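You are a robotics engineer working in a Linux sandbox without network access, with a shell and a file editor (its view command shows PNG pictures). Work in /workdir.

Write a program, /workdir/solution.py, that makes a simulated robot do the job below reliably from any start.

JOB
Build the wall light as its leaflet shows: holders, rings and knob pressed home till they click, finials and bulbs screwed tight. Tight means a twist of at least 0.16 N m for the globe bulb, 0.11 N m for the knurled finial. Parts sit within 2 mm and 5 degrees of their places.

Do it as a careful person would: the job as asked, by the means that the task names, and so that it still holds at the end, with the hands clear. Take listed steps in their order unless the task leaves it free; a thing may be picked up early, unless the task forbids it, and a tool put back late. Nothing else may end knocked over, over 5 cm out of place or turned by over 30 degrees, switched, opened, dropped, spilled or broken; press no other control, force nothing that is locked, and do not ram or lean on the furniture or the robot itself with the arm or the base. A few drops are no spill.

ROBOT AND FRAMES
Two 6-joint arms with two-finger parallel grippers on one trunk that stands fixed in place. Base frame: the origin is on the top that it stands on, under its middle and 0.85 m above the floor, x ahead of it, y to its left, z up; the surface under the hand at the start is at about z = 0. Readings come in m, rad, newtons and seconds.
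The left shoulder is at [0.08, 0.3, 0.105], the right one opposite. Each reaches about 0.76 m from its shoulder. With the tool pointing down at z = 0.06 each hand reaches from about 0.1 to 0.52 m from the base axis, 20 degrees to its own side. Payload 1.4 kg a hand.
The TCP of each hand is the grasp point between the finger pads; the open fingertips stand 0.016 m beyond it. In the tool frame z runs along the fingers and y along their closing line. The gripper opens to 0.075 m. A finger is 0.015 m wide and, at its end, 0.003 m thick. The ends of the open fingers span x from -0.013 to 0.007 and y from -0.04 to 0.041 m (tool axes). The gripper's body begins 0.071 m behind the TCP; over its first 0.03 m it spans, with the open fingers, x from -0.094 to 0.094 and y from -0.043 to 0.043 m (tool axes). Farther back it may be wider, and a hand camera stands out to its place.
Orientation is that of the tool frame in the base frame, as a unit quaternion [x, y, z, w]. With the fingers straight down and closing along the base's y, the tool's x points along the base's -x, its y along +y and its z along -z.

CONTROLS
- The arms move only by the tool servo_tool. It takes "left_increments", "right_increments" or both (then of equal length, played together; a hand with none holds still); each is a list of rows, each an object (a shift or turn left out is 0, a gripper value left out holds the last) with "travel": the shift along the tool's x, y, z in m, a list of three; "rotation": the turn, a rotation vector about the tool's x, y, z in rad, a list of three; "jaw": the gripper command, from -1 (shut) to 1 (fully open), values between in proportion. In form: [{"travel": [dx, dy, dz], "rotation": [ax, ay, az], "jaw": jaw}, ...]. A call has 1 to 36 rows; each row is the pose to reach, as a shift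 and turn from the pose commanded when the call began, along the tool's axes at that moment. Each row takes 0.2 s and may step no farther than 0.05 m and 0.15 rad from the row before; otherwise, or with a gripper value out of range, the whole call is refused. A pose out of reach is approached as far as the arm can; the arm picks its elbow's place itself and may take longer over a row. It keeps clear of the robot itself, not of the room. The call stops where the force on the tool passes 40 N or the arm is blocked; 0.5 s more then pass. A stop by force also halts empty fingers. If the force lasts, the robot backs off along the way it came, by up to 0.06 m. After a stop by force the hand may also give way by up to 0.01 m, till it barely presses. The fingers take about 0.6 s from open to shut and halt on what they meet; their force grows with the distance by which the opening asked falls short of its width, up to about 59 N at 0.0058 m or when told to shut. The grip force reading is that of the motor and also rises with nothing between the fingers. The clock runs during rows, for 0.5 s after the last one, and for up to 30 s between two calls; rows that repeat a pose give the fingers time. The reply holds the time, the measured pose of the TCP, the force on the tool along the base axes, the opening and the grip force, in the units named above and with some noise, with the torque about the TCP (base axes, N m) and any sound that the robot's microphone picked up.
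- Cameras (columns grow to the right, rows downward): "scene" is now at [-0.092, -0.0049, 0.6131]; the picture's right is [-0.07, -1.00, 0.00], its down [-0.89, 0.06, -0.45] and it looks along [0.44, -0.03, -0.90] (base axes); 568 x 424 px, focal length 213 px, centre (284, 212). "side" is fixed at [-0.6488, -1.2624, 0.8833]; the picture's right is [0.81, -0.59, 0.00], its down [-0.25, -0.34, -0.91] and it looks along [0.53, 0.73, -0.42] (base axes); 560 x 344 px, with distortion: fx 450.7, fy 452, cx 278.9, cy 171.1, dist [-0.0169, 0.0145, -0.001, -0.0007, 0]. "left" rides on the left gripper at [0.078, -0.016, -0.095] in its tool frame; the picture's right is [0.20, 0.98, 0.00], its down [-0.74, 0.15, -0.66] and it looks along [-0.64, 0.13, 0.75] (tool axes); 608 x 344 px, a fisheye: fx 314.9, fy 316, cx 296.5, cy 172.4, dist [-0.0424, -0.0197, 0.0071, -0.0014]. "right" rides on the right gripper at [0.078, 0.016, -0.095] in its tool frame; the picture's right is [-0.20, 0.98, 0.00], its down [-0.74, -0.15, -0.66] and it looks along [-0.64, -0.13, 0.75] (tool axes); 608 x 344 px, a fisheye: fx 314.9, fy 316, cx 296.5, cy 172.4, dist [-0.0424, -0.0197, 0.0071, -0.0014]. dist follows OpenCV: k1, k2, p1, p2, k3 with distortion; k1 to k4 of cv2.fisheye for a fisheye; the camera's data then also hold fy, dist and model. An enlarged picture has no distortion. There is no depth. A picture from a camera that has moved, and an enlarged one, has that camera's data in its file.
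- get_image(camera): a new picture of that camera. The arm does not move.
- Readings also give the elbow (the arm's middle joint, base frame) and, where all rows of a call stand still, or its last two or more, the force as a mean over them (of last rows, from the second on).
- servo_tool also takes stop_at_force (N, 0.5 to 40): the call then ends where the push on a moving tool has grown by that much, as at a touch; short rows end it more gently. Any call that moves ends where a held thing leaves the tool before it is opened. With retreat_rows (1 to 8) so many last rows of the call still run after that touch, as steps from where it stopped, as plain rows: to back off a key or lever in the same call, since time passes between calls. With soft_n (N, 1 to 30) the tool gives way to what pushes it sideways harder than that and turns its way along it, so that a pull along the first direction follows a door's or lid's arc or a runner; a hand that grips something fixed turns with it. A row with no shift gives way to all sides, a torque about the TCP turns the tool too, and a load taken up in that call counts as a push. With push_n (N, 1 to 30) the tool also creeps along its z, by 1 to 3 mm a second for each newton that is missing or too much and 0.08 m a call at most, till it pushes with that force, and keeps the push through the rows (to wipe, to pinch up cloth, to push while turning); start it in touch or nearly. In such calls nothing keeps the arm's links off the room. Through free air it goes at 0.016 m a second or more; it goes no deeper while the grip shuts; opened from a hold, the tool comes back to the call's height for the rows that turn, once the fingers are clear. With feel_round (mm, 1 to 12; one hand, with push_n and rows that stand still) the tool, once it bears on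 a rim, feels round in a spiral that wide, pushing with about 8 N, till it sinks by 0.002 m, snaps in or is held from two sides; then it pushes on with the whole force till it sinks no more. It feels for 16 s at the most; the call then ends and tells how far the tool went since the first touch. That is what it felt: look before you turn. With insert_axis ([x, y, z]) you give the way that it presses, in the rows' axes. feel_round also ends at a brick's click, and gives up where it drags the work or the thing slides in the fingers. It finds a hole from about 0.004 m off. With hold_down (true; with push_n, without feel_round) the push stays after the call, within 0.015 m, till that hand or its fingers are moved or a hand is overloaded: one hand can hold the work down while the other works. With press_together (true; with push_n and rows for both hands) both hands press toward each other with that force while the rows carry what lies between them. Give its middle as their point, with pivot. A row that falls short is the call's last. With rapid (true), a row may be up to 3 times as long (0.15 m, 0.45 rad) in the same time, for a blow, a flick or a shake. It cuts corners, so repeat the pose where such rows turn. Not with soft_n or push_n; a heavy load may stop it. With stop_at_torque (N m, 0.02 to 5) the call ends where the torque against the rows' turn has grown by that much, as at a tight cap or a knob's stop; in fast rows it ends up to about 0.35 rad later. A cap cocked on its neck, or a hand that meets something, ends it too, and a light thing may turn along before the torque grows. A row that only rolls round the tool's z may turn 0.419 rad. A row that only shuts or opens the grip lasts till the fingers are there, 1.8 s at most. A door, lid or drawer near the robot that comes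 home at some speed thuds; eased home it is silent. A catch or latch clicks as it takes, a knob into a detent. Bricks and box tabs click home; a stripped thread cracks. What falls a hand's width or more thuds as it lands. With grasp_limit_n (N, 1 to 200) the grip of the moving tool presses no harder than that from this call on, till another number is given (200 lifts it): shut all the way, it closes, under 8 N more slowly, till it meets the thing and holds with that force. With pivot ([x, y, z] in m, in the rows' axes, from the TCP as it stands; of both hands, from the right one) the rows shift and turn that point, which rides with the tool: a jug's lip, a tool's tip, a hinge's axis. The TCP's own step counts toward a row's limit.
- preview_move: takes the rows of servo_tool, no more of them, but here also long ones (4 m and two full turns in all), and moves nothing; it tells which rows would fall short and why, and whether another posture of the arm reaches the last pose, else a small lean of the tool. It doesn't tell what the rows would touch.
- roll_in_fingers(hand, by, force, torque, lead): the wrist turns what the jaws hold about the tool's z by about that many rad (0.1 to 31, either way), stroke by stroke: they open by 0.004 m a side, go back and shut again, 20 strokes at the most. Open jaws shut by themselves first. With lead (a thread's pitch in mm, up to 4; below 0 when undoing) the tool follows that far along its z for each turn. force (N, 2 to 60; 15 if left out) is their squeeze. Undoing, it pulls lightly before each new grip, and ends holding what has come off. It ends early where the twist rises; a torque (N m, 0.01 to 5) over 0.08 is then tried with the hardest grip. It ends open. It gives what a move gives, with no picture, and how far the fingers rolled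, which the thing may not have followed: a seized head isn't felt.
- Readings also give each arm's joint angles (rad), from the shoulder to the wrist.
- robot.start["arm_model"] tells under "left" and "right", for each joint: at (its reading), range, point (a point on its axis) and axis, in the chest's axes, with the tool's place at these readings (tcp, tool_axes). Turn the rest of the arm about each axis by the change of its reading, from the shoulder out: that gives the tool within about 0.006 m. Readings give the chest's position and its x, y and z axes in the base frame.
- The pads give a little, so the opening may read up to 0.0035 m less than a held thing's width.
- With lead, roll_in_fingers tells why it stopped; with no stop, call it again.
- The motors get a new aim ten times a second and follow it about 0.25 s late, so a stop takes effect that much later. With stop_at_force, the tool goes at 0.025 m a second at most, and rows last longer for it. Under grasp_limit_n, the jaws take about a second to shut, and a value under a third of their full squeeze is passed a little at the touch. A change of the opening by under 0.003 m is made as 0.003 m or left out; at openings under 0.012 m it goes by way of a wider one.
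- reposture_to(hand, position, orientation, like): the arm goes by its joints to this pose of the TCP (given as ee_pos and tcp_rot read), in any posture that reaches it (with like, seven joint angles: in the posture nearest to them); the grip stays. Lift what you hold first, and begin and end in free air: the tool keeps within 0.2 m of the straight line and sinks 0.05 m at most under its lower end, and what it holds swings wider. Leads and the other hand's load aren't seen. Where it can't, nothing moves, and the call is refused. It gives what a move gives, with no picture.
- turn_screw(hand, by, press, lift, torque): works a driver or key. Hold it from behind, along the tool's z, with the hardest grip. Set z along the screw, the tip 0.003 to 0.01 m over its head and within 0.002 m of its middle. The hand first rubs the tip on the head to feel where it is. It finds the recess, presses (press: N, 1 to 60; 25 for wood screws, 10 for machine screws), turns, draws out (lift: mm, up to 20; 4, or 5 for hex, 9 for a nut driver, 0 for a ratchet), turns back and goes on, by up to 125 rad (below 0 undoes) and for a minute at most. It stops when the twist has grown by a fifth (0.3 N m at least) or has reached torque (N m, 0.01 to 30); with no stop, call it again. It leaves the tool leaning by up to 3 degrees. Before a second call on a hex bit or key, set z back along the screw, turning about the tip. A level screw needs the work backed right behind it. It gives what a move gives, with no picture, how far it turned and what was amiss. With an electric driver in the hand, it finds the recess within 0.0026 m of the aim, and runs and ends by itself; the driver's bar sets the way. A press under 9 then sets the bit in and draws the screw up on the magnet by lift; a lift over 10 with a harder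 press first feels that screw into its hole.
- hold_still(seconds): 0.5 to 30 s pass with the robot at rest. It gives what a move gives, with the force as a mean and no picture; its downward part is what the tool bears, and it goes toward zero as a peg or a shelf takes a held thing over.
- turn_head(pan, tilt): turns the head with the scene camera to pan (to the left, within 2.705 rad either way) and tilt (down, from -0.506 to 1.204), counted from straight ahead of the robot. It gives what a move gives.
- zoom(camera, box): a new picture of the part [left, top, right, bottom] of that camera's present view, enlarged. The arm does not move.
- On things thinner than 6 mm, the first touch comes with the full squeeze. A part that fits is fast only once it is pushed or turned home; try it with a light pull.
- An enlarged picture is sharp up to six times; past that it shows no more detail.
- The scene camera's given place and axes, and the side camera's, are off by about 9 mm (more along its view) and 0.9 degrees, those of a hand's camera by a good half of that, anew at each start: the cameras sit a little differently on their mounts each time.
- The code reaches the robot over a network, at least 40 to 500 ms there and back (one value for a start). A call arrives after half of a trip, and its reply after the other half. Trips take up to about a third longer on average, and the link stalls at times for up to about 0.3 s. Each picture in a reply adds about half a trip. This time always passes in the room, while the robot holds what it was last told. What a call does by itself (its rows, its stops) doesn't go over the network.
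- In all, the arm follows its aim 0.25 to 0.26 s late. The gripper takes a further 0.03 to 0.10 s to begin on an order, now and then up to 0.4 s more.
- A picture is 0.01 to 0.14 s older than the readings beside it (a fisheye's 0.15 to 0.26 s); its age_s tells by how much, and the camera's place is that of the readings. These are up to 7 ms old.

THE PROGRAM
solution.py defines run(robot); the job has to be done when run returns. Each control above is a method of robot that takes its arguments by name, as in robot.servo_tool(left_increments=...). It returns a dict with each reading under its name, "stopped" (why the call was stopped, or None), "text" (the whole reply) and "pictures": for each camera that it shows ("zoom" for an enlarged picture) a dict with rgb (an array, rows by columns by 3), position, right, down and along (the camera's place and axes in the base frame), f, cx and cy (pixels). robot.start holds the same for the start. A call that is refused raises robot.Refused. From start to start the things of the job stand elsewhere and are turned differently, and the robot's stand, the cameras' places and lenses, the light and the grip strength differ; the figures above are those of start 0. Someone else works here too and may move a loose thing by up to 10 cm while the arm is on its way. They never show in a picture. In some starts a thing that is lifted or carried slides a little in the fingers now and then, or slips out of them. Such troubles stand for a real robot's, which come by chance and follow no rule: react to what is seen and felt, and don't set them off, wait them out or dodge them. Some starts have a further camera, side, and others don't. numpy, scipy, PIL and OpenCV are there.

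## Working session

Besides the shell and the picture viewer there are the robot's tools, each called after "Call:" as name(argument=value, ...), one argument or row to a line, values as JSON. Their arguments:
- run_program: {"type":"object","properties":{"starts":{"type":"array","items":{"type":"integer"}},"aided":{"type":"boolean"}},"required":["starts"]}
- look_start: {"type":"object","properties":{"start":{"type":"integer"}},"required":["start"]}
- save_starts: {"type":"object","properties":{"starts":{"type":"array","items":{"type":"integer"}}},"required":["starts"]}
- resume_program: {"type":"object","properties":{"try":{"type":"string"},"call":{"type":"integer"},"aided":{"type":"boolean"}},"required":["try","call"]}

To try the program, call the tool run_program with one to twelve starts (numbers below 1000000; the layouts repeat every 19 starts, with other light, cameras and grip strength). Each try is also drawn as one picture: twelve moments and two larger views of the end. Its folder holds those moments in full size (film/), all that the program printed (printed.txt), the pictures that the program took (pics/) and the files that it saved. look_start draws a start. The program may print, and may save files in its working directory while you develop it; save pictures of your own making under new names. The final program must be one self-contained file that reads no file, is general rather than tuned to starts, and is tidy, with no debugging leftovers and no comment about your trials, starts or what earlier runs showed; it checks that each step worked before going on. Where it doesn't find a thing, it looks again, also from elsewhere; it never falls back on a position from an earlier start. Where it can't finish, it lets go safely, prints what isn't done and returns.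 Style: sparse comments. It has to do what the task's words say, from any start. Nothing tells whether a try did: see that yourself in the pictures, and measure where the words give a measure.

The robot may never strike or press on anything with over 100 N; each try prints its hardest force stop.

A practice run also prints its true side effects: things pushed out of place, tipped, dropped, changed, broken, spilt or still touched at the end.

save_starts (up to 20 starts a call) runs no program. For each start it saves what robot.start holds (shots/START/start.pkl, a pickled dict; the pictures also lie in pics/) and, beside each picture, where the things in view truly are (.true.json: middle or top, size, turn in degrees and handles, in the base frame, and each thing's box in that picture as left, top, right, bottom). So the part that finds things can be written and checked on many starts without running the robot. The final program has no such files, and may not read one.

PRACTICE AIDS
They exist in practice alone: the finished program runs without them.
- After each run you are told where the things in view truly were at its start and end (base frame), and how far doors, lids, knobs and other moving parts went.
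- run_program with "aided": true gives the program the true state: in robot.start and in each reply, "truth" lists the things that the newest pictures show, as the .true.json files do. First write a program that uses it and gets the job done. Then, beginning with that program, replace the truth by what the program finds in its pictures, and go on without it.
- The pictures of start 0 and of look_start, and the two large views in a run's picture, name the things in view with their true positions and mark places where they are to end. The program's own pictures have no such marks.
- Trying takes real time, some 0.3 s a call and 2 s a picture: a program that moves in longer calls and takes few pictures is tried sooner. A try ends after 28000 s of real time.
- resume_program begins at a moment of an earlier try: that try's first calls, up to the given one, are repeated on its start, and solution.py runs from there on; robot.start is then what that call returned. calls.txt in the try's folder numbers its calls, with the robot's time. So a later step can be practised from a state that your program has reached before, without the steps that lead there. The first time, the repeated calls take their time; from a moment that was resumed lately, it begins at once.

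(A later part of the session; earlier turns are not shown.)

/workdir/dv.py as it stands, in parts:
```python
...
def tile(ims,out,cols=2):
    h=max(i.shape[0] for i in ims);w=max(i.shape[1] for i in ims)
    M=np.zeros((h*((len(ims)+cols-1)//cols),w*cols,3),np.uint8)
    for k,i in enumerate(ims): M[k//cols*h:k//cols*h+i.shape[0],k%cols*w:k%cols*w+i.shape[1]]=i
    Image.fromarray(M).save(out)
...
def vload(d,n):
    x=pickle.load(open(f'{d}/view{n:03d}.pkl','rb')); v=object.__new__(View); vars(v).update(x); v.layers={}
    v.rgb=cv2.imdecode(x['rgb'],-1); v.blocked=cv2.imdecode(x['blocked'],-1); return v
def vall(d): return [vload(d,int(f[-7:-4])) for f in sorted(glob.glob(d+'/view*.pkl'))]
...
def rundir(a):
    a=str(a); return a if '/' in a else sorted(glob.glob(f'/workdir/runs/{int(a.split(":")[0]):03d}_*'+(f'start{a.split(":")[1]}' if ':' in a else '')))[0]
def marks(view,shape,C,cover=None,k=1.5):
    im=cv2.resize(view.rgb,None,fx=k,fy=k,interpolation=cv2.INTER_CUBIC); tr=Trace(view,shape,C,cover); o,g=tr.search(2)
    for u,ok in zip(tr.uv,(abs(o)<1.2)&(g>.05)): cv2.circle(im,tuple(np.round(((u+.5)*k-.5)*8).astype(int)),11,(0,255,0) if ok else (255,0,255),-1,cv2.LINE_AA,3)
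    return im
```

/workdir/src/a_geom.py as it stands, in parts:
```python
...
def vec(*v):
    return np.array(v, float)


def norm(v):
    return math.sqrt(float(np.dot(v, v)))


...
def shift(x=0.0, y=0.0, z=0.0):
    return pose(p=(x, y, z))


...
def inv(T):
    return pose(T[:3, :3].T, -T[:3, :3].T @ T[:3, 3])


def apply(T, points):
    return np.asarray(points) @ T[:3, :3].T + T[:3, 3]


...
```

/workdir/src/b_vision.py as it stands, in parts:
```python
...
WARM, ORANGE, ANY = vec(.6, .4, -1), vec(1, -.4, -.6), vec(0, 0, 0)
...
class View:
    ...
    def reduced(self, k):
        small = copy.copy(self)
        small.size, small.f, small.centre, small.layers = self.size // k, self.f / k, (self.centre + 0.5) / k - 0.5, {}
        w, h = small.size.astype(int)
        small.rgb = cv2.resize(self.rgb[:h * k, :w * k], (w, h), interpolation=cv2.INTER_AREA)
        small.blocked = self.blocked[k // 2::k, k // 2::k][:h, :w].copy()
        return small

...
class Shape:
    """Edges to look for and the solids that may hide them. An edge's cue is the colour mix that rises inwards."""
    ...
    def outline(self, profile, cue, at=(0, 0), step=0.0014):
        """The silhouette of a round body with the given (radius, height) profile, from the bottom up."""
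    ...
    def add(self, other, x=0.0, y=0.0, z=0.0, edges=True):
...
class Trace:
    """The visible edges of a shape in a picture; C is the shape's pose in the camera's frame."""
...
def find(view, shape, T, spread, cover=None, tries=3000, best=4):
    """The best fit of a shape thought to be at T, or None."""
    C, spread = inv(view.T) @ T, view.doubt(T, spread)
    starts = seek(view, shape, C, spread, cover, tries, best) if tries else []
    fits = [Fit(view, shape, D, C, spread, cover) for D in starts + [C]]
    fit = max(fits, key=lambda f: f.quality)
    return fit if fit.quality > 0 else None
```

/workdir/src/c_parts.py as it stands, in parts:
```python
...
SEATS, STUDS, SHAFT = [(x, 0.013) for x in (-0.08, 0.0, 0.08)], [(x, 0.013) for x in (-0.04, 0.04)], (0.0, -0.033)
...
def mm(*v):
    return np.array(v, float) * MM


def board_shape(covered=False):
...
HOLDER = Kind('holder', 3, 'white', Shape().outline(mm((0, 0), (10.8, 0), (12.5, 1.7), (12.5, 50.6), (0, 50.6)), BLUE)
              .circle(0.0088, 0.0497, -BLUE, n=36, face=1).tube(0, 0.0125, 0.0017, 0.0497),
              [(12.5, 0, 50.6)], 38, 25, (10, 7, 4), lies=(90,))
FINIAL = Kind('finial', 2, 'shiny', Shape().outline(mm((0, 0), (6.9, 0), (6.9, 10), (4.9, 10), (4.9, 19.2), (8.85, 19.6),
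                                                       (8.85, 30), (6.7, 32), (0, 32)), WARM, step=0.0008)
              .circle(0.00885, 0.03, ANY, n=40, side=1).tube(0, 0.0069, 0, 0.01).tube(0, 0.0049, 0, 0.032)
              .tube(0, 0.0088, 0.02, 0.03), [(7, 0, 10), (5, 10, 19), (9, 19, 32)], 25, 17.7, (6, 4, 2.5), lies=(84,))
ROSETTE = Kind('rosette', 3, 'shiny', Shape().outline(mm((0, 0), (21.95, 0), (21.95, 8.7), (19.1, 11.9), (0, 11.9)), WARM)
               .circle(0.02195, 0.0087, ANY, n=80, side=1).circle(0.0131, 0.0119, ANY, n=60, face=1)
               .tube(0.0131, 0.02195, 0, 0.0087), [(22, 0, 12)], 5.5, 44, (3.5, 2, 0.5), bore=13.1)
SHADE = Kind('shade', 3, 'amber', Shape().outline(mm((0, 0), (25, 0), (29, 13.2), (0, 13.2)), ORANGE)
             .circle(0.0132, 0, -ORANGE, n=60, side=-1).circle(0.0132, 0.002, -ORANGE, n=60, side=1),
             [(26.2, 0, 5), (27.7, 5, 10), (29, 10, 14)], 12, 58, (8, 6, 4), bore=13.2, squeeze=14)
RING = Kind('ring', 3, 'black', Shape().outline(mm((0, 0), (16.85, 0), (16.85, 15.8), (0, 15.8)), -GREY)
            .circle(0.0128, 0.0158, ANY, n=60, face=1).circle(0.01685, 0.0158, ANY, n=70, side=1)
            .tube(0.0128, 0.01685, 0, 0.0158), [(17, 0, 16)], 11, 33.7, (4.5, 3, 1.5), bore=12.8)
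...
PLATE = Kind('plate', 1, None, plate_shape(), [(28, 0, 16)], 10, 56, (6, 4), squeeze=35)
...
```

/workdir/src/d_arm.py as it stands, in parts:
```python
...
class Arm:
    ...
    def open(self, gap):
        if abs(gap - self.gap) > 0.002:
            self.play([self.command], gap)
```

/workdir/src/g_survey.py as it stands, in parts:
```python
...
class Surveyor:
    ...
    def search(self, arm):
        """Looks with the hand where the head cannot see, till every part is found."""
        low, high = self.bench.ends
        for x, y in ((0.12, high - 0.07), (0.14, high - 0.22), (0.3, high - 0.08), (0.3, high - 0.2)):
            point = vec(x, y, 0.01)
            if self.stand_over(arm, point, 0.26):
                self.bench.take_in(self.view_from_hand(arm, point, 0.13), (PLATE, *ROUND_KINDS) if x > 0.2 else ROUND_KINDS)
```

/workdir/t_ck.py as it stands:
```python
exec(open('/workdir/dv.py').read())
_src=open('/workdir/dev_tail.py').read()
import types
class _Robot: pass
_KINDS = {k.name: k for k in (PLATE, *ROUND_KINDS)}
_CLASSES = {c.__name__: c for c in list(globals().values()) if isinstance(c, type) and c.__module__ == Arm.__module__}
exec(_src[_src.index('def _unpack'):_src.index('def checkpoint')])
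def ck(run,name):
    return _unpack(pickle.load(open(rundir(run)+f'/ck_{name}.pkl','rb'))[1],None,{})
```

View /workdir/tmp/a.png

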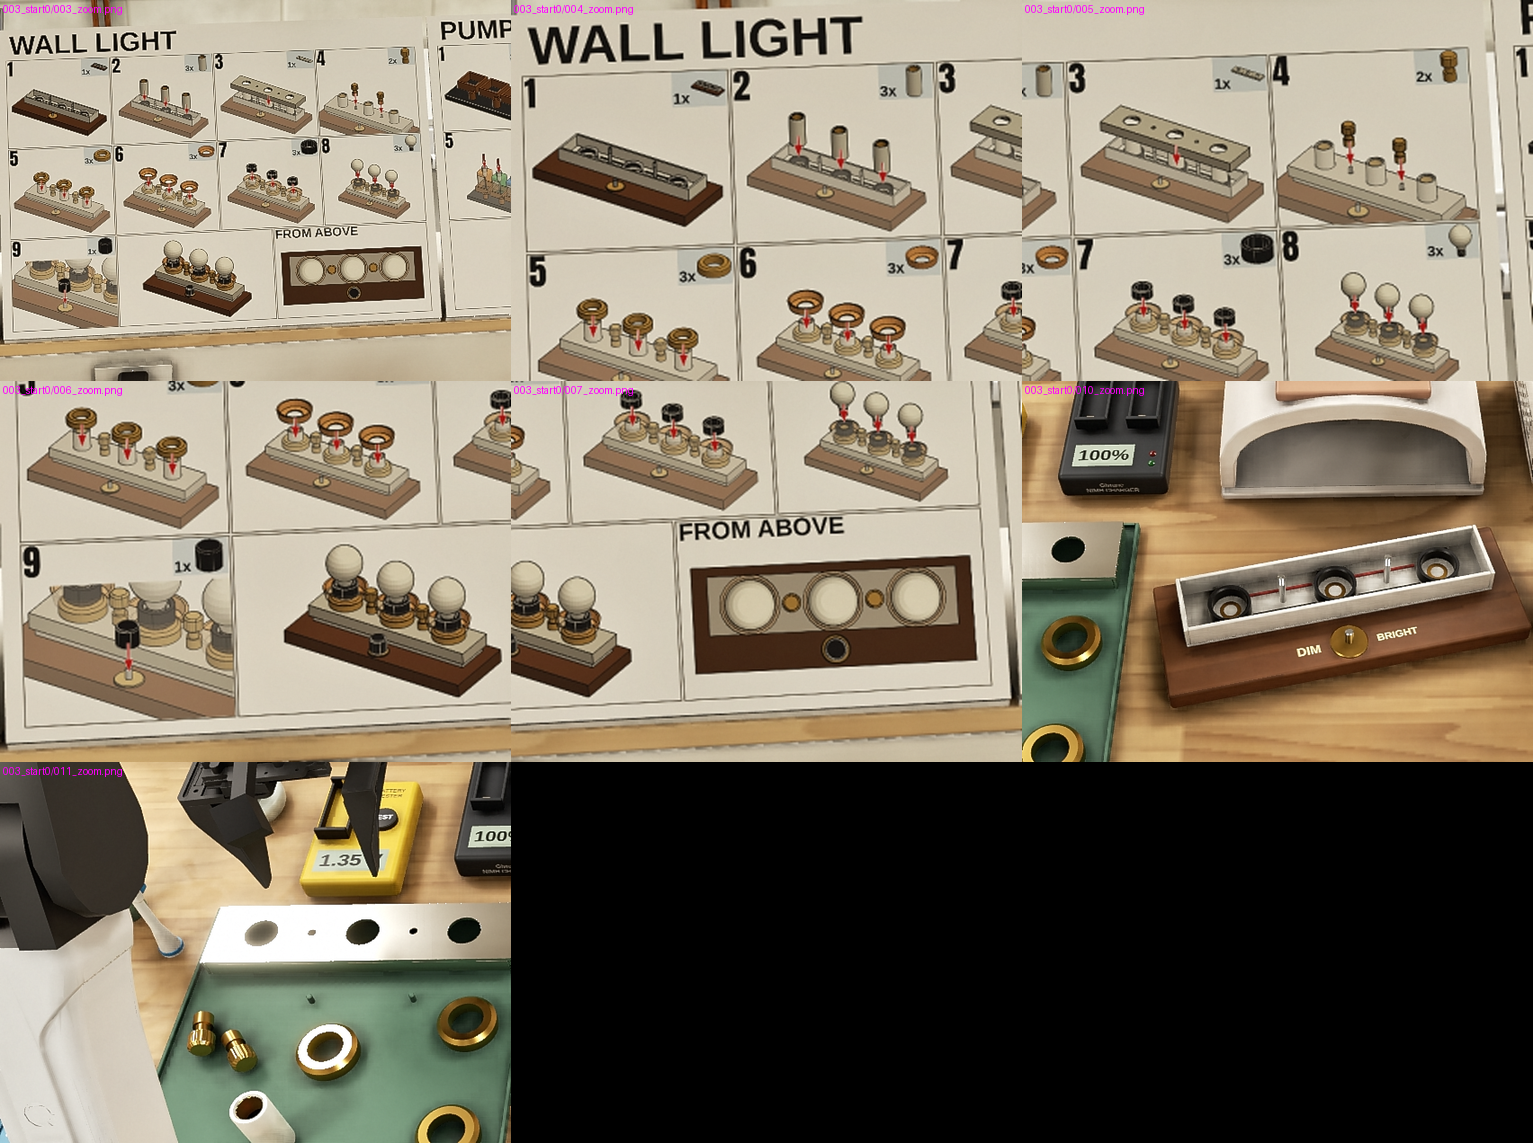

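```bash
cd /workdir && cat > t_asm.py <<'EOF'
exec(open('/workdir/t_ck.py').read())
job=ck('25','ring2'); b=job.bench
H={'holder':.0225,'plate':.028,'finial':.044,'rosette':.044,'shade':.056,'ring':.059}
order=[(HOLDER,s) for s in SEATS]+[(PLATE,SEATS[1])]+[(FINIAL,s) for s in STUDS]+[(k,s) for k in (ROSETTE,SHADE,RING) for s in SEATS]
calls={439:5,496:6,516:7,538:8,560:9,580:10,604:11,623:12,654:13,680:14}
vs=[(v,calls[v.call]) for v in vall(rundir('25')) if v.call in calls]
vs+=[(vload(rundir('27'),502),15)]
import collections
stat=collections.defaultdict(list)
for v,n in vs:
    s=board_shape(True)
    for k,at in order[:n]: s.add(k.shape,*at,H[k.name])
    f=find(v,s,b.board,np.diag(vec(.002,.002,.0005,.002,.002,.008)),None,1000)
    print(v.n,n,round(f.quality,2),f.count)
    eye=inv(f.C)[:3,3]
    parts=[('board',board_shape(True),(0,0,0))]+[(k.name,k.shape,(*at,H[k.name])) for k,at in order[:n]]
    for name,sh,d in parts:
        for typ in ('fixed','turned'):
            for i,g in enumerate(getattr(sh,typ)):
                one=Shape(); getattr(one,typ).append(g); t=Shape().add(one,*d); t.solids=s.solids
                try: tr=Trace(v,t,f.C)
                except Exception as e: continue
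                if len(tr.uv)<2: continue
                o,c=tr.search(4); mmpx=1e3*apply(f.C,tr.points)[:,2]/v.f
                desc=('r%.1f z%.1f'%(np.hypot(*g[0][0,:2])*1e3,g[0][0,2]*1e3) if name not in('board','plate') else str((g[0].mean(0)*1e3).round(1))) if typ=='fixed' else 'sil'
                stage='late' if n>=9 else 'early'
                stat[(name,typ,i,desc,stage)]+=list(zip(o*mmpx,c,(abs(o)<1.2)&(c>.05)))
for k,x in sorted(stat.items(),key=lambda a:(a[0][0],a[0][1],a[0][2])):
    x=np.array(x,float); m=x[:,1]>.05
    print(k,len(x),'good %.2f'%x[:,2].mean(),'strong %.2f'%m.mean(),'off mm %.2f +- %.2f'%((np.median(x[m,0]),np.std(x[m,0])) if m.any() else (0,0)))
EOF
python3 t_asm.py
```

```text
506 5 0.75 385
510 6 0.61 383
514 7 0.47 461
518 8 0.57 400
522 9 0.44 391
526 10 0.45 558
530 11 0.5 424
534 12 0.49 599
539 13 0.43 717
543 14 0.41 417
502 15 0.35 460
('board', 'fixed', 9, '[-0.  49.9  3.5]', 'early') 84 good 0.73 strong 0.94 off mm -0.01 +- 0.43
('board', 'fixed', 9, '[-0.  49.9  3.5]', 'late') 177 good 0.88 strong 0.97 off mm 0.01 +- 0.28
('board', 'fixed', 10, '[-134.9    0.     3.5]', 'late') 83 good 0.63 strong 0.84 off mm -0.09 +- 0.31
('board', 'fixed', 12, '[ -0.  -49.9  18.5]', 'early') 139 good 0.76 strong 0.96 off mm 0.04 +- 0.31
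('board', 'fixed', 12, '[ -0.  -49.9  18.5]', 'late') 189 good 0.81 strong 0.92 off mm -0.00 +- 0.37
('board', 'fixed', 13, '[-0.  49.9 18.5]', 'early') 124 good 0.86 strong 0.88 off mm 0.00 +- 0.15
('board', 'fixed', 13, '[-0.  49.9 18.5]', 'late') 93 good 0.91 strong 0.99 off mm -0.03 +- 0.18
('board', 'fixed', 14, '[-134.9    0.    18.5]', 'early') 46 good 0.57 strong 0.59 off mm -0.03 +- 0.19
('board', 'fixed', 14, '[-134.9    0.    18.5]', 'late') 58 good 1.00 strong 1.00 off mm -0.01 +- 0.04
('board', 'fixed', 16, '[ -0.  -49.4  19.4]', 'early') 37 good 0.70 strong 0.81 off mm 0.04 +- 0.34
('board', 'fixed', 16, '[ -0.  -49.4  19.4]', 'late') 171 good 0.56 strong 0.68 off mm 0.30 +- 0.42
('board', 'fixed', 19, '[134.4  -0.   19.4]', 'early') 16 good 0.25 strong 0.31 off mm -0.03 +- 0.24
('board', 'fixed', 19, '[134.4  -0.   19.4]', 'late') 41 good 0.71 strong 0.85 off mm 0.01 +- 0.35
('board', 'fixed', 24, '[ -0.  -33.   21.8]', 'early') 123 good 0.67 strong 0.96 off mm 0.09 +- 0.48
('board', 'fixed', 24, '[ -0.  -33.   21.8]', 'late') 181 good 0.64 strong 0.78 off mm 0.14 +- 0.47
('finial', 'fixed', 0, 'r6.9 z0.0', 'early') 100 good 0.32 strong 0.60 off mm 0.01 +- 0.58
('finial', 'fixed', 0, 'r6.9 z0.0', 'late') 215 good 0.28 strong 0.55 off mm 0.08 +- 0.54
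('finial', 'fixed', 1, 'r6.9 z10.0', 'early') 7 good 0.29 strong 0.29 off mm -0.34 +- 0.01
('finial', 'fixed', 1, 'r6.9 z10.0', 'late') 47 good 0.38 strong 0.51 off mm 0.05 +- 0.52
('finial', 'fixed', 2, 'r8.8 z19.6', 'early') 124 good 0.46 strong 0.65 off mm 0.05 +- 0.35
('finial', 'fixed', 2, 'r8.8 z19.6', 'late') 287 good 0.30 strong 0.55 off mm 0.16 +- 0.49
('finial', 'fixed', 3, 'r8.8 z30.0', 'early') 183 good 0.59 strong 0.90 off mm 0.02 +- 0.34
('finial', 'fixed', 3, 'r8.8 z30.0', 'late') 306 good 0.45 strong 0.66 off mm 0.09 +- 0.36
('finial', 'fixed', 4, 'r6.7 z32.0', 'late') 2 good 1.00 strong 1.00 off mm 0.14 +- 0.00
('finial', 'fixed', 5, 'r8.8 z30.0', 'early') 72 good 0.49 strong 0.83 off mm -0.03 +- 0.42
('finial', 'fixed', 5, 'r8.8 z30.0', 'late') 162 good 0.64 strong 0.80 off mm -0.17 +- 0.27
('finial', 'turned', 0, 'sil', 'early') 170 good 0.68 strong 0.79 off mm -0.01 +- 0.24
('finial', 'turned', 0, 'sil', 'late') 461 good 0.46 strong 0.65 off mm 0.06 +- 0.47
('holder', 'fixed', 2, 'r12.5 z50.6', 'early') 237 good 0.50 strong 0.80 off mm -0.05 +- 0.39
('holder', 'fixed', 2, 'r12.5 z50.6', 'late') 365 good 0.48 strong 0.77 off mm 0.12 +- 0.38
('holder', 'fixed', 3, 'r8.8 z49.7', 'early') 273 good 0.42 strong 0.76 off mm 0.10 +- 0.44
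('holder', 'fixed', 3, 'r8.8 z49.7', 'late') 480 good 0.36 strong 0.75 off mm 0.28 +- 0.38
('holder', 'turned', 0, 'sil', 'early') 275 good 0.47 strong 0.58 off mm -0.04 +- 0.34
('holder', 'turned', 0, 'sil', 'late') 401 good 0.67 strong 0.86 off mm -0.02 +- 0.35
('plate', 'fixed', 0, '[  0. -28.  16.]', 'early') 150 good 0.40 strong 0.95 off mm -0.39 +- 0.37
('plate', 'fixed', 0, '[  0. -28.  16.]', 'late') 290 good 0.33 strong 0.76 off mm -0.40 +- 0.52
('plate', 'fixed', 1, '[ 0. 28. 16.]', 'early') 191 good 0.71 strong 0.99 off mm 0.00 +- 0.41
('plate', 'fixed', 1, '[ 0. 28. 16.]', 'late') 283 good 0.54 strong 0.90 off mm -0.01 +- 0.42
('plate', 'fixed', 2, '[-120.    0.   16.]', 'early') 25 good 0.04 strong 0.72 off mm -0.42 +- 0.37
('plate', 'fixed', 2, '[-120.    0.   16.]', 'late') 102 good 0.25 strong 0.95 off mm -0.65 +- 0.33
('plate', 'fixed', 3, '[120.   0.  16.]', 'early') 63 good 0.41 strong 0.90 off mm -0.27 +- 0.57
('plate', 'fixed', 3, '[120.   0.  16.]', 'late') 87 good 0.48 strong 0.69 off mm -0.03 +- 0.63
('plate', 'fixed', 4, '[-80.  -0.  16.]', 'early') 41 good 0.83 strong 1.00 off mm -0.02 +- 0.27
('plate', 'fixed', 4, '[-80.  -0.  16.]', 'late') 17 good 0.35 strong 0.76 off mm 0.30 +- 0.47
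('plate', 'fixed', 5, '[-0. -0. 16.]', 'early') 101 good 0.78 strong 0.99 off mm -0.05 +- 0.29
('plate', 'fixed', 5, '[-0. -0. 16.]', 'late') 17 good 0.24 strong 0.53 off mm 0.04 +- 0.43
('plate', 'fixed', 6, '[80. -0. 16.]', 'early') 73 good 0.56 strong 0.84 off mm 0.05 +- 0.42
('plate', 'fixed', 6, '[80. -0. 16.]', 'late') 5 good 0.60 strong 1.00 off mm -0.14 +- 0.65
('plate', 'fixed', 8, '[40. -0. 16.]', 'early') 16 good 0.56 strong 1.00 off mm 0.16 +- 0.55
('ring', 'fixed', 0, 'r16.9 z0.0', 'late') 112 good 0.60 strong 0.81 off mm 0.11 +- 0.30
('ring', 'fixed', 1, 'r16.9 z15.8', 'late') 83 good 0.47 strong 0.51 off mm -0.03 +- 0.17
('ring', 'fixed', 2, 'r12.8 z15.8', 'late') 151 good 0.59 strong 0.79 off mm 0.01 +- 0.31
('ring', 'fixed', 3, 'r16.9 z15.8', 'late') 101 good 0.73 strong 0.81 off mm -0.02 +- 0.21
('ring', 'turned', 0, 'sil', 'late') 63 good 0.83 strong 0.83 off mm 0.00 +- 0.12
('rosette', 'fixed', 0, 'r21.9 z0.0', 'early') 21 good 0.62 strong 0.81 off mm 0.20 +- 0.28
('rosette', 'fixed', 0, 'r21.9 z0.0', 'late') 485 good 0.22 strong 0.59 off mm -0.23 +- 0.64
('rosette', 'fixed', 1, 'r21.9 z8.7', 'early') 84 good 0.50 strong 1.00 off mm -0.04 +- 0.28
('rosette', 'fixed', 1, 'r21.9 z8.7', 'late') 428 good 0.12 strong 0.21 off mm -0.10 +- 0.54
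('rosette', 'fixed', 2, 'r19.1 z11.9', 'late') 2 good 0.00 strong 0.00 off mm 0.00 +- 0.00
('rosette', 'fixed', 3, 'r21.9 z8.7', 'early') 18 good 0.94 strong 1.00 off mm 0.20 +- 0.14
('rosette', 'fixed', 3, 'r21.9 z8.7', 'late') 407 good 0.29 strong 0.65 off mm -0.20 +- 0.54
('rosette', 'fixed', 4, 'r13.1 z11.9', 'early') 36 good 0.53 strong 1.00 off mm 0.21 +- 0.34
('rosette', 'fixed', 4, 'r13.1 z11.9', 'late') 362 good 0.36 strong 0.81 off mm 0.23 +- 0.61
('rosette', 'turned', 0, 'sil', 'early') 6 good 1.00 strong 1.00 off mm 0.18 +- 0.03
('rosette', 'turned', 0, 'sil', 'late') 155 good 0.14 strong 0.43 off mm -0.27 +- 0.68
('shade', 'fixed', 0, 'r25.0 z0.0', 'late') 225 good 0.27 strong 0.52 off mm 0.11 +- 0.53
('shade', 'fixed', 1, 'r29.0 z13.2', 'late') 719 good 0.37 strong 0.80 off mm -0.11 +- 0.49
('shade', 'fixed', 2, 'r13.2 z0.0', 'late') 45 good 0.33 strong 1.00 off mm 0.19 +- 0.53
('shade', 'fixed', 3, 'r13.2 z2.0', 'late') 166 good 0.02 strong 0.89 off mm 0.63 +- 0.30
('shade', 'turned', 0, 'sil', 'late') 148 good 0.47 strong 0.90 off mm 0.07 +- 0.44
```

```bash
cd /workdir && cat > t_asm2.py <<'EOF'
exec(open('/workdir/t_ck.py').read())
job=ck('25','ring2'); b=job.bench
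H={'holder':.0225,'plate':.028,'finial':.044,'rosette':.044,'shade':.056,'ring':.059}
order=[(HOLDER,s) for s in SEATS]+[(PLATE,SEATS[1])]+[(FINIAL,s) for s in STUDS]+[(k,s) for k in (ROSETTE,SHADE,RING) for s in SEATS]
calls={439:5,496:6,516:7,538:8,560:9,580:10,604:11,623:12,654:13,680:14}
vs=[(v,calls[v.call]) for v in vall(rundir('25')) if v.call in calls]
vs+=[(vload(rundir('27'),502),15)]
ims=[]
for v,n in vs:
    out=[]
    for mode in (0,1):
      s=board_shape(True)
      shaded=[at for k,at in order[:n] if k is SHADE]
      for k,at in order[:n]:
        if mode and k is ROSETTE and at in shaded: s.add(k.shape,*at,H[k.name],edges=False)
        elif mode and k is SHADE: s.add(Shape().outline(mm((25, 0), (29, 13.2), (0, 13.2)), ORANGE),*at,H[k.name])
        else: s.add(k.shape,*at,H[k.name])
      for w in (v,v.reduced(2)):
        t=time.time()
        f=find(w,s,b.board,np.diag(vec(.002,.002,.0005,.002,.002,.008)),None,1000)
        t=time.time()-t
        bad=[find(w,s,f.T@shift(*d),np.diag(vec(.001,.001,.0005,.002,.002,.008)),None,500) for d in ((.012,0),(0,.012),(-.01,-.01),(.03,0.02))]
        out.append('%.2f (%.2f) %s'%(f.quality,max(x.quality if x and norm(x.T[:3,3]-f.T[:3,3])>.003 else 0 for x in bad),(apply(inv(b.board)@f.T,(0,.013,.06))*1e3-(0,13,60)).round(1)))
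    print(v.n,n,'mm/px %.2f'%(1e3*norm(f.C[:3,3])/v.f),' | '.join(out))
    if n in (9,14): ims.append(marks(v,s,f.C))
tile(ims,'tmp/a.png')
EOF
python3 t_asm2.py
```

```text
506 5 mm/px 0.37 0.75 (0.32) [-0.6  1.  -0.6] | 0.88 (0.40) [-0.6  1.1 -0.2] | 0.75 (0.32) [-0.6  1.  -0.6] | 0.88 (0.40) [-0.6  1.1 -0.2]
510 6 mm/px 0.38 0.61 (0.23) [-0.1  0.9 -0.3] | 0.67 (0.25) [-0.   1.4  0.4] | 0.61 (0.23) [-0.1  0.9 -0.3] | 0.67 (0.25) [-0.   1.4  0.4]
514 7 mm/px 0.39 0.47 (0.23) [ 0.1  0.5 -0.8] | 0.62 (0.31) [-0.   0.5 -0.2] | 0.47 (0.23) [ 0.1  0.5 -0.8] | 0.62 (0.31) [-0.   0.5 -0.2]
518 8 mm/px 0.37 0.57 (0.17) [-0.5  0.7 -0.5] | 0.66 (0.24) [-0.5  1.1 -0.7] | 0.57 (0.17) [-0.5  0.7 -0.5] | 0.66 (0.24) [-0.5  1.1 -0.7]
522 9 mm/px 0.45 0.44 (0.20) [-0.6  0.4  0.2] | 0.53 (0.24) [-1.1  0.7  1. ] | 0.44 (0.20) [-0.6  0.4  0.2] | 0.53 (0.24) [-1.1  0.7  1. ]
526 10 mm/px 0.39 0.45 (0.17) [-0.3  0.6 -0.3] | 0.55 (0.22) [-0.5  0.7 -0. ] | 0.48 (0.19) [-0.3  0.6 -0.3] | 0.58 (0.24) [-0.5  0.7 -0. ]
530 11 mm/px 0.37 0.50 (0.18) [-0.1  0.5 -0.8] | 0.66 (0.19) [-0.4  0.3 -0.8] | 0.55 (0.16) [-0.1  0.6 -0.8] | 0.71 (0.22) [-0.3  0.4 -0.8]
534 12 mm/px 0.42 0.49 (0.17) [-0.3  1.3 -0.1] | 0.64 (0.22) [-0.4  1.6  0.2] | 0.63 (0.21) [-0.3  1.3 -0.7] | 0.74 (0.24) [-0.4  1.6 -0.2]
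539 13 mm/px 0.39 0.43 (0.16) [-0.4  0.7 -0.3] | 0.57 (0.20) [-0.4  0.8 -0.2] | 0.54 (0.19) [-0.4  0.6 -0.3] | 0.67 (0.22) [-0.4  0.8 -0.2]
543 14 mm/px 0.36 0.41 (0.15) [-0.2  0.5 -0.3] | 0.53 (0.18) [-0.2  0.5 -0.3] | 0.51 (0.13) [-0.2  0.5 -0.3] | 0.64 (0.18) [-0.2  0.5 -0.2]
502 15 mm/px 0.45 0.35 (0.15) [-0.7  1.1  0.4] | 0.45 (0.20) [-0.9  0.9  0.7] | 0.40 (0.17) [-0.7  1.1  0.4] | 0.51 (0.22) [-1.   0.8  0.8]
```

View /workdir/tmp/a.png

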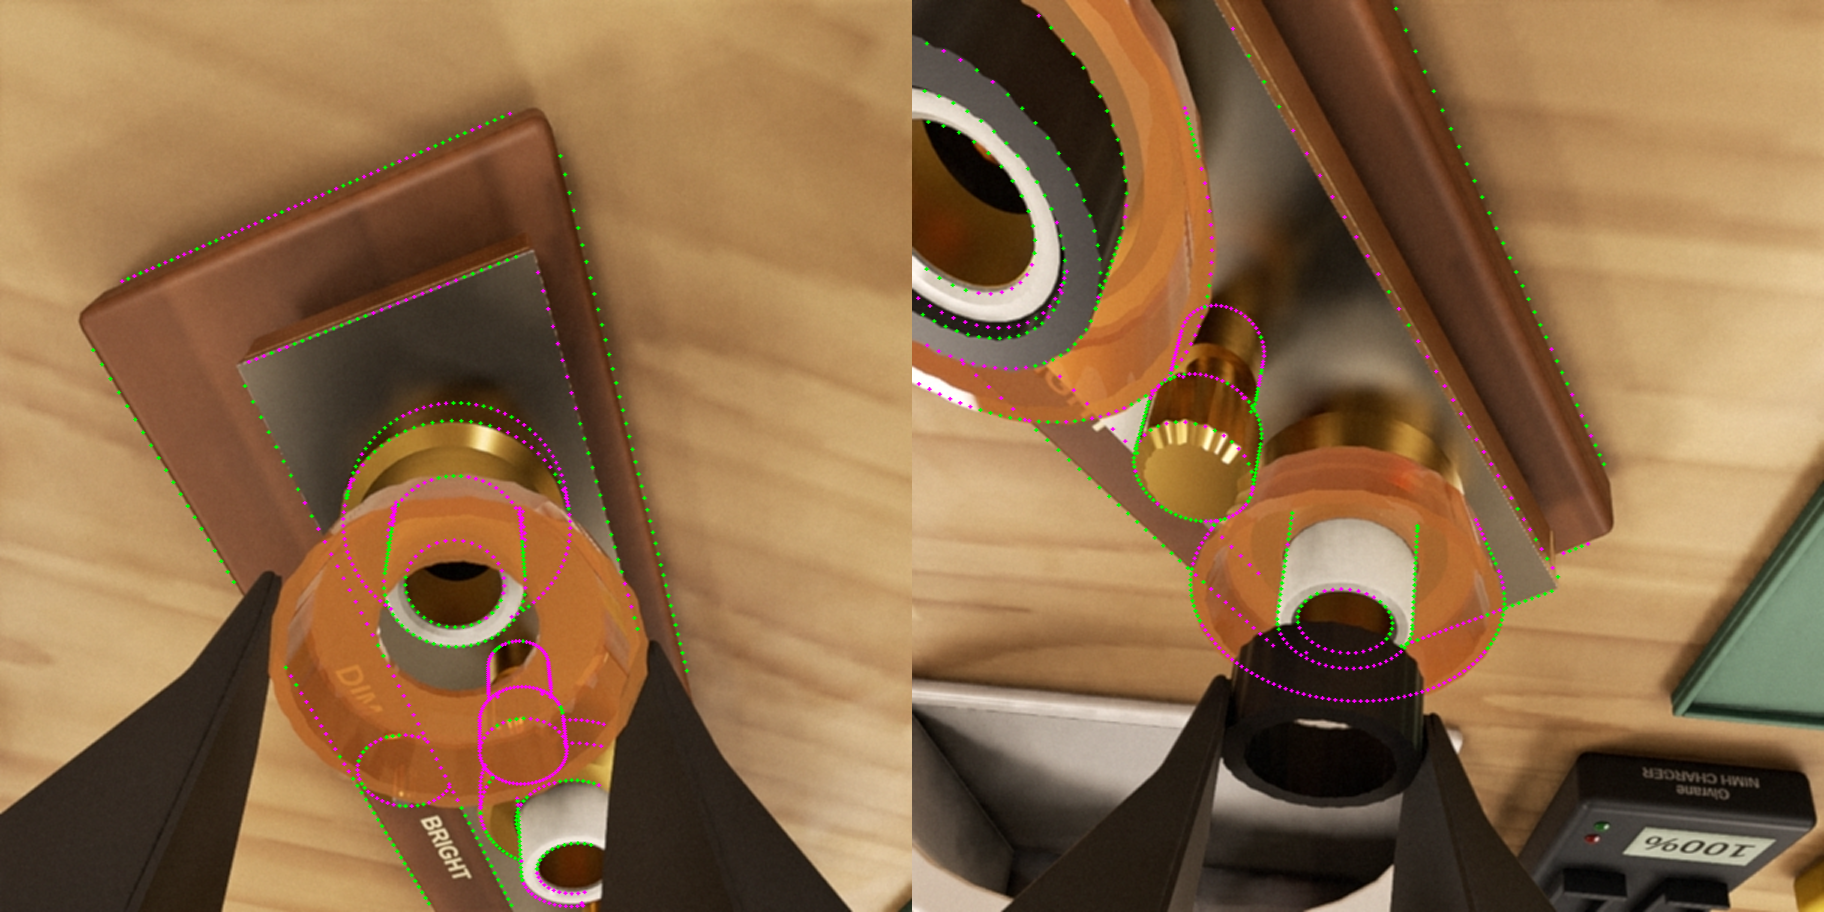

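```bash
cd /workdir && sed -n 15,41p runs/025_start11/log.txt | cut -c1-200; echo; cut -c1-200 runs/027_start11/log.txt | head -50; echo; grep -v "^ *[0-9]* *[0-9.]* *[0-9.]* *\*" runs/024_start11/log.txt | cut -c1-170 | tail -32
```

```text
 439  793.4   4.6 board 0.78 382 [-0.41  0.36 -0.59  2.9   2.14 -1.51]
 441  797.6   4.6 probe [ 0.13  0.29 12.14] [0.09 0.2  5.62] 9.000000000000002 [ 0.2 -1.   4.8]
 441  797.6   4.6 sweep -2.800000000000001 1.4000000000000001
 443  808.4   4.6 stroke 160 False  [0.34 1.62 5.47] [-0.18 -0.06  0.06] 0.0167
 445  813.5   4.6 back None [0.96 0.6  5.28] -0.00045598696100968006
 447  827.2   4.7 stroke 400 False  [-0.59  0.58  4.38] [0.06 0.13 0.05] 0.0167
 449  832.2   4.7 back None [1.05 1.66 4.57] -0.0020749673918369904
 451  845.3   4.8 stroke 640 False  [-0.83  0.43  3.33] [-0.11  0.06  0.01] 0.0167
 453  850.6   4.8 back None [-0.5   1.32  3.42] -0.0019806836698348373
 455  863.3   4.8 stroke 880 False  [-1.18  0.24  2.6 ] [-0.1  -0.21  0.06] 0.0165
 457  868.5   4.9 back None [0.53 1.92 2.62] 0.0007121400597938088
 459  882.4   4.9 stroke 1121 False  [-1.26 -0.46  2.01] [-0.12 -0.02  0.01] 0.0165
 461  887.5   5.0 back None [0.12 1.16 2.28] -0.002094881572379359
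 463  901.5   5.0 stroke 1361 False  [-1.05 -0.05  1.76] [-0.11 -0.03  0.05] 0.0167
 465  906.6   5.0 back None [-0.99  2.17  1.43] -0.002018424435785926
 467  920.6   5.1 stroke 1600 False  [-1.86 -0.66  0.96] [-0.16 -0.1   0.02] 0.0165
 469  925.7   5.1 back None [0.59 1.71 1.42] -0.0020565819947993003
 471  939.1   5.2 stroke 1840 False  [-1.28 -0.06  0.5 ] [-0.18 -0.07  0.  ] 0.0167
 473  944.2   5.2 back None [0.86 1.36 1.21] 0.0022495062487106754
 475  959.4   5.3 stroke 2081 False  [-0.87  0.25  0.42] [0.07 0.06 0.05] 0.0167
 477  964.5   5.3 back None [-0.07  0.8   0.42] -0.0005234599941139617
 479  971.3   5.3    * servo_tool stopped in row 13 (left hand): the torque grew by the amount asked; the commanded pose is now the measured one ['stopped in row 13 (left hand): the torque grew by the
 480  972.0   5.3 stroke 2170 False stopped in row 13 (left hand): the torque grew by  [ 3.25  1.17 -0.55] [ 0.09  0.03 -0.02] 0.0165
 482  975.9   5.3    * servo_tool stopped in row 6 (left hand): the torque grew by the amount asked; the commanded pose is now the measured one ['stopped in row 6 (left hand): the torque grew by the a
 483  976.6   5.3 stroke 2173 True stopped in row 6 (left hand): the torque grew by t [ 3.21  0.89 -0.55] [ 0.    0.02 -0.01] 0.0165
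 483  976.6   5.3 DONE finial (0.04, 0.013)
 486  979.1   5.4 == checkpoint finials call 486

 690    0.0   1.1 plan bulb right direct cost 0.49 [381.01 -99.31  56.44] lean 18 0.08103236178178051 0.064 0.09729868113388924 0.064 [200.68 157.61  58.  ]
 694 1280.5   1.4 refind bulb [np.float64(0.88)] [ 1.56 -1.59  0.18] [ 0.04 -0.05  1.  ] True
 698 1285.9   1.4 at part None [-0.72 -0.32 -0.22] [0.5 0.7 1.5]
 699 1288.1   1.4 gripped 0.0466 15.8 [-0.77 -0.46 -1.4 ]
 702 1293.5   1.6 held bulb 0.48 62 [ -0.23  -0.23  -1.04   6.85 -16.86  -2.22]
 702 1293.5   2.0 held bulb 0.51 66 [ -0.17  -0.27  -1.15   9.3  -34.59  -3.02]
 703 1293.5   2.4 board 0.45 456 [-0.98  1.08  0.37 -1.22  1.9  -9.99]
 706 1299.0   2.4 probe [ 0.18  0.05 18.82] [-1.48 -0.77  6.11] 14.8 [2.3 6.4 4.9]
 707 1299.9   2.4 6 [-0.64 -0.05  6.04] [3.4 6.9 5.8]
 709 1300.9   2.5 == checkpoint on call 709
 709 1300.9   2.5 sweep -0.8999999999999999 0.8999999999999999
 711 1306.1   2.5 stroke 51  [-0.15  0.5   5.83] [-0.17  0.01  0.1 ] 0.0469 7.4
 711 1306.1   2.5 == checkpoint s0 call 711
 715 1317.7   2.6 stroke 154  [-0.27  0.46  3.37] [ 0.03 -0.04  0.05] 0.0471 11.5
 715 1317.7   2.6 == checkpoint s1 call 715
 719 1330.0   2.6 stroke 257  [-0.05  0.24  2.18] [-0.02  0.03  0.12] 0.0469 9.8
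 719 1330.0   2.6 == checkpoint s2 call 719
 723 1341.0   2.7 stroke 359  [-1.03 -0.19  1.36] [0.   0.01 0.05] 0.0471 12.0
 723 1341.0   2.7 == checkpoint s3 call 723
 727 1352.1   2.7 stroke 462  [-1.03 -0.1  -6.87] [0.02 0.01 0.03] 0.046 5.8
 727 1352.1   2.7 == checkpoint s4 call 727
 731 1363.2   2.8 stroke 564  [-1.28  0.59 -7.55] [-0.1   0.03  0.08] 0.0462 6.9
 731 1363.2   2.8 == checkpoint s5 call 731
 735 1374.4   2.8 stroke 667  [-0.29  0.97 -8.81] [-0.09  0.    0.07] 0.0462 6.0
 735 1374.4   2.8 == checkpoint s6 call 735
 739 1386.0   2.9 stroke 770  [ -0.29   1.02 -10.68] [0.22 0.06 0.08] 0.0462 6.7
 739 1386.0   2.9 == checkpoint s7 call 739
 743 1398.0   2.9 stroke 872  [ -0.6    0.8  -11.28] [0.03 0.07 0.09] 0.0464 7.0
 743 1398.0   2.9 == checkpoint s8 call 743
 747 1410.4   3.0 stroke 975  [  0.93   0.48 -12.45] [0.17 0.05 0.08] 0.046 6.1
 747 1410.4   3.0 == checkpoint s9 call 747
 751 1422.2   3.0    * servo_tool stopped in row 13 (right hand): the torque grew by the amount asked; the commanded pose is now the measured one ['stopped in row 13 (right hand): the torque grew by t
 752 1422.9   3.0 stroke 1062 stopped in row 13 (right hand): the torque grew by [ -0.31  -0.61 -13.39] [-0.01  0.04  0.01] 0.0464 8.6
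 752 1422.9   3.0 == checkpoint s10 call 752
 753 1422.9   3.1 end

 403  724.9   0.3 2039 None [-0.12  1.09 -0.51] [ 0.6 -1.1  1.3] [0.06 0.1  0.07] 0.0167 yaw 209.32075486561976
 406  734.0   0.4 == checkpoint s2 call 406
 408  743.2   0.4 2202 stopped in row 24 (left hand): the torque grew by the amount asked; the commanded pose is now the measured one [-0.67 -3.74 -1.15] [ 1.4  0.8 -1.6]
 408  743.2   0.4 == checkpoint tight call 408
 410  743.2   0.7 board 0.63 301 [-0.74  0.47  0.03  4.45  4.   -4.83]
 412  746.0   0.7 1 None [-0.81 -3.38 -1.24] [-2.9 -2.6  3. ] [-0.06 -0.14  0.2 ] 0.0163 yaw 0.6133771954997087 lag -32.584136642827445
 413  747.4   0.7 2 None [-0.72 -3.41 -1.27] [-1.3 -2.5  4.6] [-0.02 -0.23  0.26] 0.0163 yaw 1.6426427716590126 lag -46.85774703680734
 414  748.7   0.7 3 None [-0.98 -3.79 -1.13] [ 0.3 -3.1  2.5] [ 0.   -0.18  0.25] 0.0163 yaw 3.93303742622075 lag -40.04458589528292
 415  750.1   0.8 4 None [-1.08 -3.9  -1.16] [ 0.8 -3.   3.1] [-0.1  -0.28  0.27] 0.0163 yaw 5.722762774408437 lag -41.112563222983844
 416  751.4   0.8 5 None [-1.25 -3.86 -1.14] [ 2.7 -2.4  2.2] [-0.15 -0.02  0.25] 0.0163 yaw 7.811469697399758 lag -41.23075862290526
 417  752.8   0.8 6 None [-1.32 -3.71 -1.21] [-0.8 -2.6  2.3] [-0.15 -0.21  0.28] 0.0165 yaw 9.691485102289505 lag -42.60405436170278
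 418  754.1   0.8 7 None [-1.51 -3.82 -1.19] [ 2.4 -1.6  0.4] [-0.11 -0.02  0.33] 0.0165 yaw 11.409440499339382 lag -49.18010342086077
 419  755.5   0.8 8 None [-1.24 -3.19 -1.65] [-0.1 -3.3  3.3] [-0.03 -0.15  0.34] 0.0165 yaw 13.41789547464549 lag -46.19555698318667
 420  756.9   0.8 9 None [-1.47 -3.59 -1.33] [ 1.8 -2.2  2.1] [-0.13 -0.06  0.31] 0.0165 yaw 15.76498474279569 lag -43.51490105049738
 421  758.2   0.8 10 None [-1.31 -3.27 -1.38] [ 0.7 -3.8  5.4] [-0.09 -0.16  0.3 ] 0.0165 yaw 17.602044450199998 lag -44.62814104270829
 422  759.6   0.8 11 None [-1.33 -3.1  -1.4 ] [ 1.6 -1.5  2.4] [-0.08 -0.06  0.22] 0.0165 yaw 20.034517653478332 lag -39.58354326764968
 423  760.9   0.8 12 None [-1.41 -2.37 -1.45] [ 1.  -3.4  2.4] [ 0.04 -0.15  0.21] 0.0165 yaw 22.01341812943528 lag -37.03189726948231
 424  762.3   0.8 13 None [-1.61 -2.28 -1.21] [ 0.2 -2.5  2.6] [-0.11 -0.2   0.18] 0.0165 yaw 24.347250128304495 lag -31.54671982303503
 425  763.6   0.8 14 None [-1.82 -2.31 -1.28] [-0.2 -1.3  1.5] [ 0.02 -0.02  0.26] 0.0165 yaw 26.205323628484223 lag -33.37822058204476
 426  765.0   0.8 15 None [-2.05 -2.58 -1.37] [ 1.3 -1.   1.3] [-0.2  -0.19  0.2 ] 0.0165 yaw 28.142743159610717 lag -39.99282597967646
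 427  766.4   0.8 16 None [-1.8  -2.13 -1.53] [-1.  -3.2  2.3] [-0.11 -0.25  0.27] 0.0165 yaw 29.604528655887663 lag -47.658753601193425
 428  767.7   0.8 17 None [-1.81 -2.12 -1.52] [-0.1 -3.6  2.2] [-0.08 -0.12  0.3 ] 0.0165 yaw 31.612025205760887 lag -46.91233184125876
 429  769.1   0.8 18 None [-1.92 -2.16 -1.58] [-1.7 -3.4  1.9] [-0.19 -0.19  0.32] 0.0165 yaw 33.38850109269907 lag -50.41216367511092
 430  770.5   0.8 19 None [-2.03 -2.2  -1.52] [-0.9 -4.8  1.7] [-0.12 -0.19  0.35] 0.0165 yaw 35.46355225215996 lag -48.79091056983964
 431  771.9   0.8 20 None [-2.04 -2.23 -1.54] [-0.7 -2.4  1.5] [-0.26 -0.16  0.38] 0.0165 yaw 37.31907823171298 lag -49.97859575163166
 432  773.3   0.8 21 None [-2.1  -1.97 -1.56] [ 0.7 -2.7  2.1] [-0.21  0.04  0.37] 0.0165 yaw 39.577954257818845 lag -44.019921348721795
 433  774.6   0.8 22 None [-2.35 -2.02 -1.63] [ 1.3 -2.4  3.6] [0.   0.13 0.33] 0.0165 yaw 41.50500621888739 lag -47.301975348404746
 434  776.0   0.8 23 None [-2.34 -1.91 -1.61] [-0.3 -1.   4.1] [-0.25  0.    0.32] 0.0165 yaw 43.69659622464408 lag -43.9768328774035
 435  777.3   0.8 24 None [-2.39 -1.92 -1.66] [ 0.8 -1.2  1.8] [-0.23  0.07  0.29] 0.0165 yaw 45.700762041773515 lag -44.209805568294456
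 436  778.7   0.8 25 None [-2.56 -1.69 -1.67] [ 0.6 -1.7  1.3] [-0.12  0.03  0.29] 0.0165 yaw 48.241408218449976 lag -35.281643434812
 437  778.7   1.0 board 0.79 316 [ 1.22 -0.15  0.1   2.02 -2.    1.89]
 437  778.7   1.0 end
```

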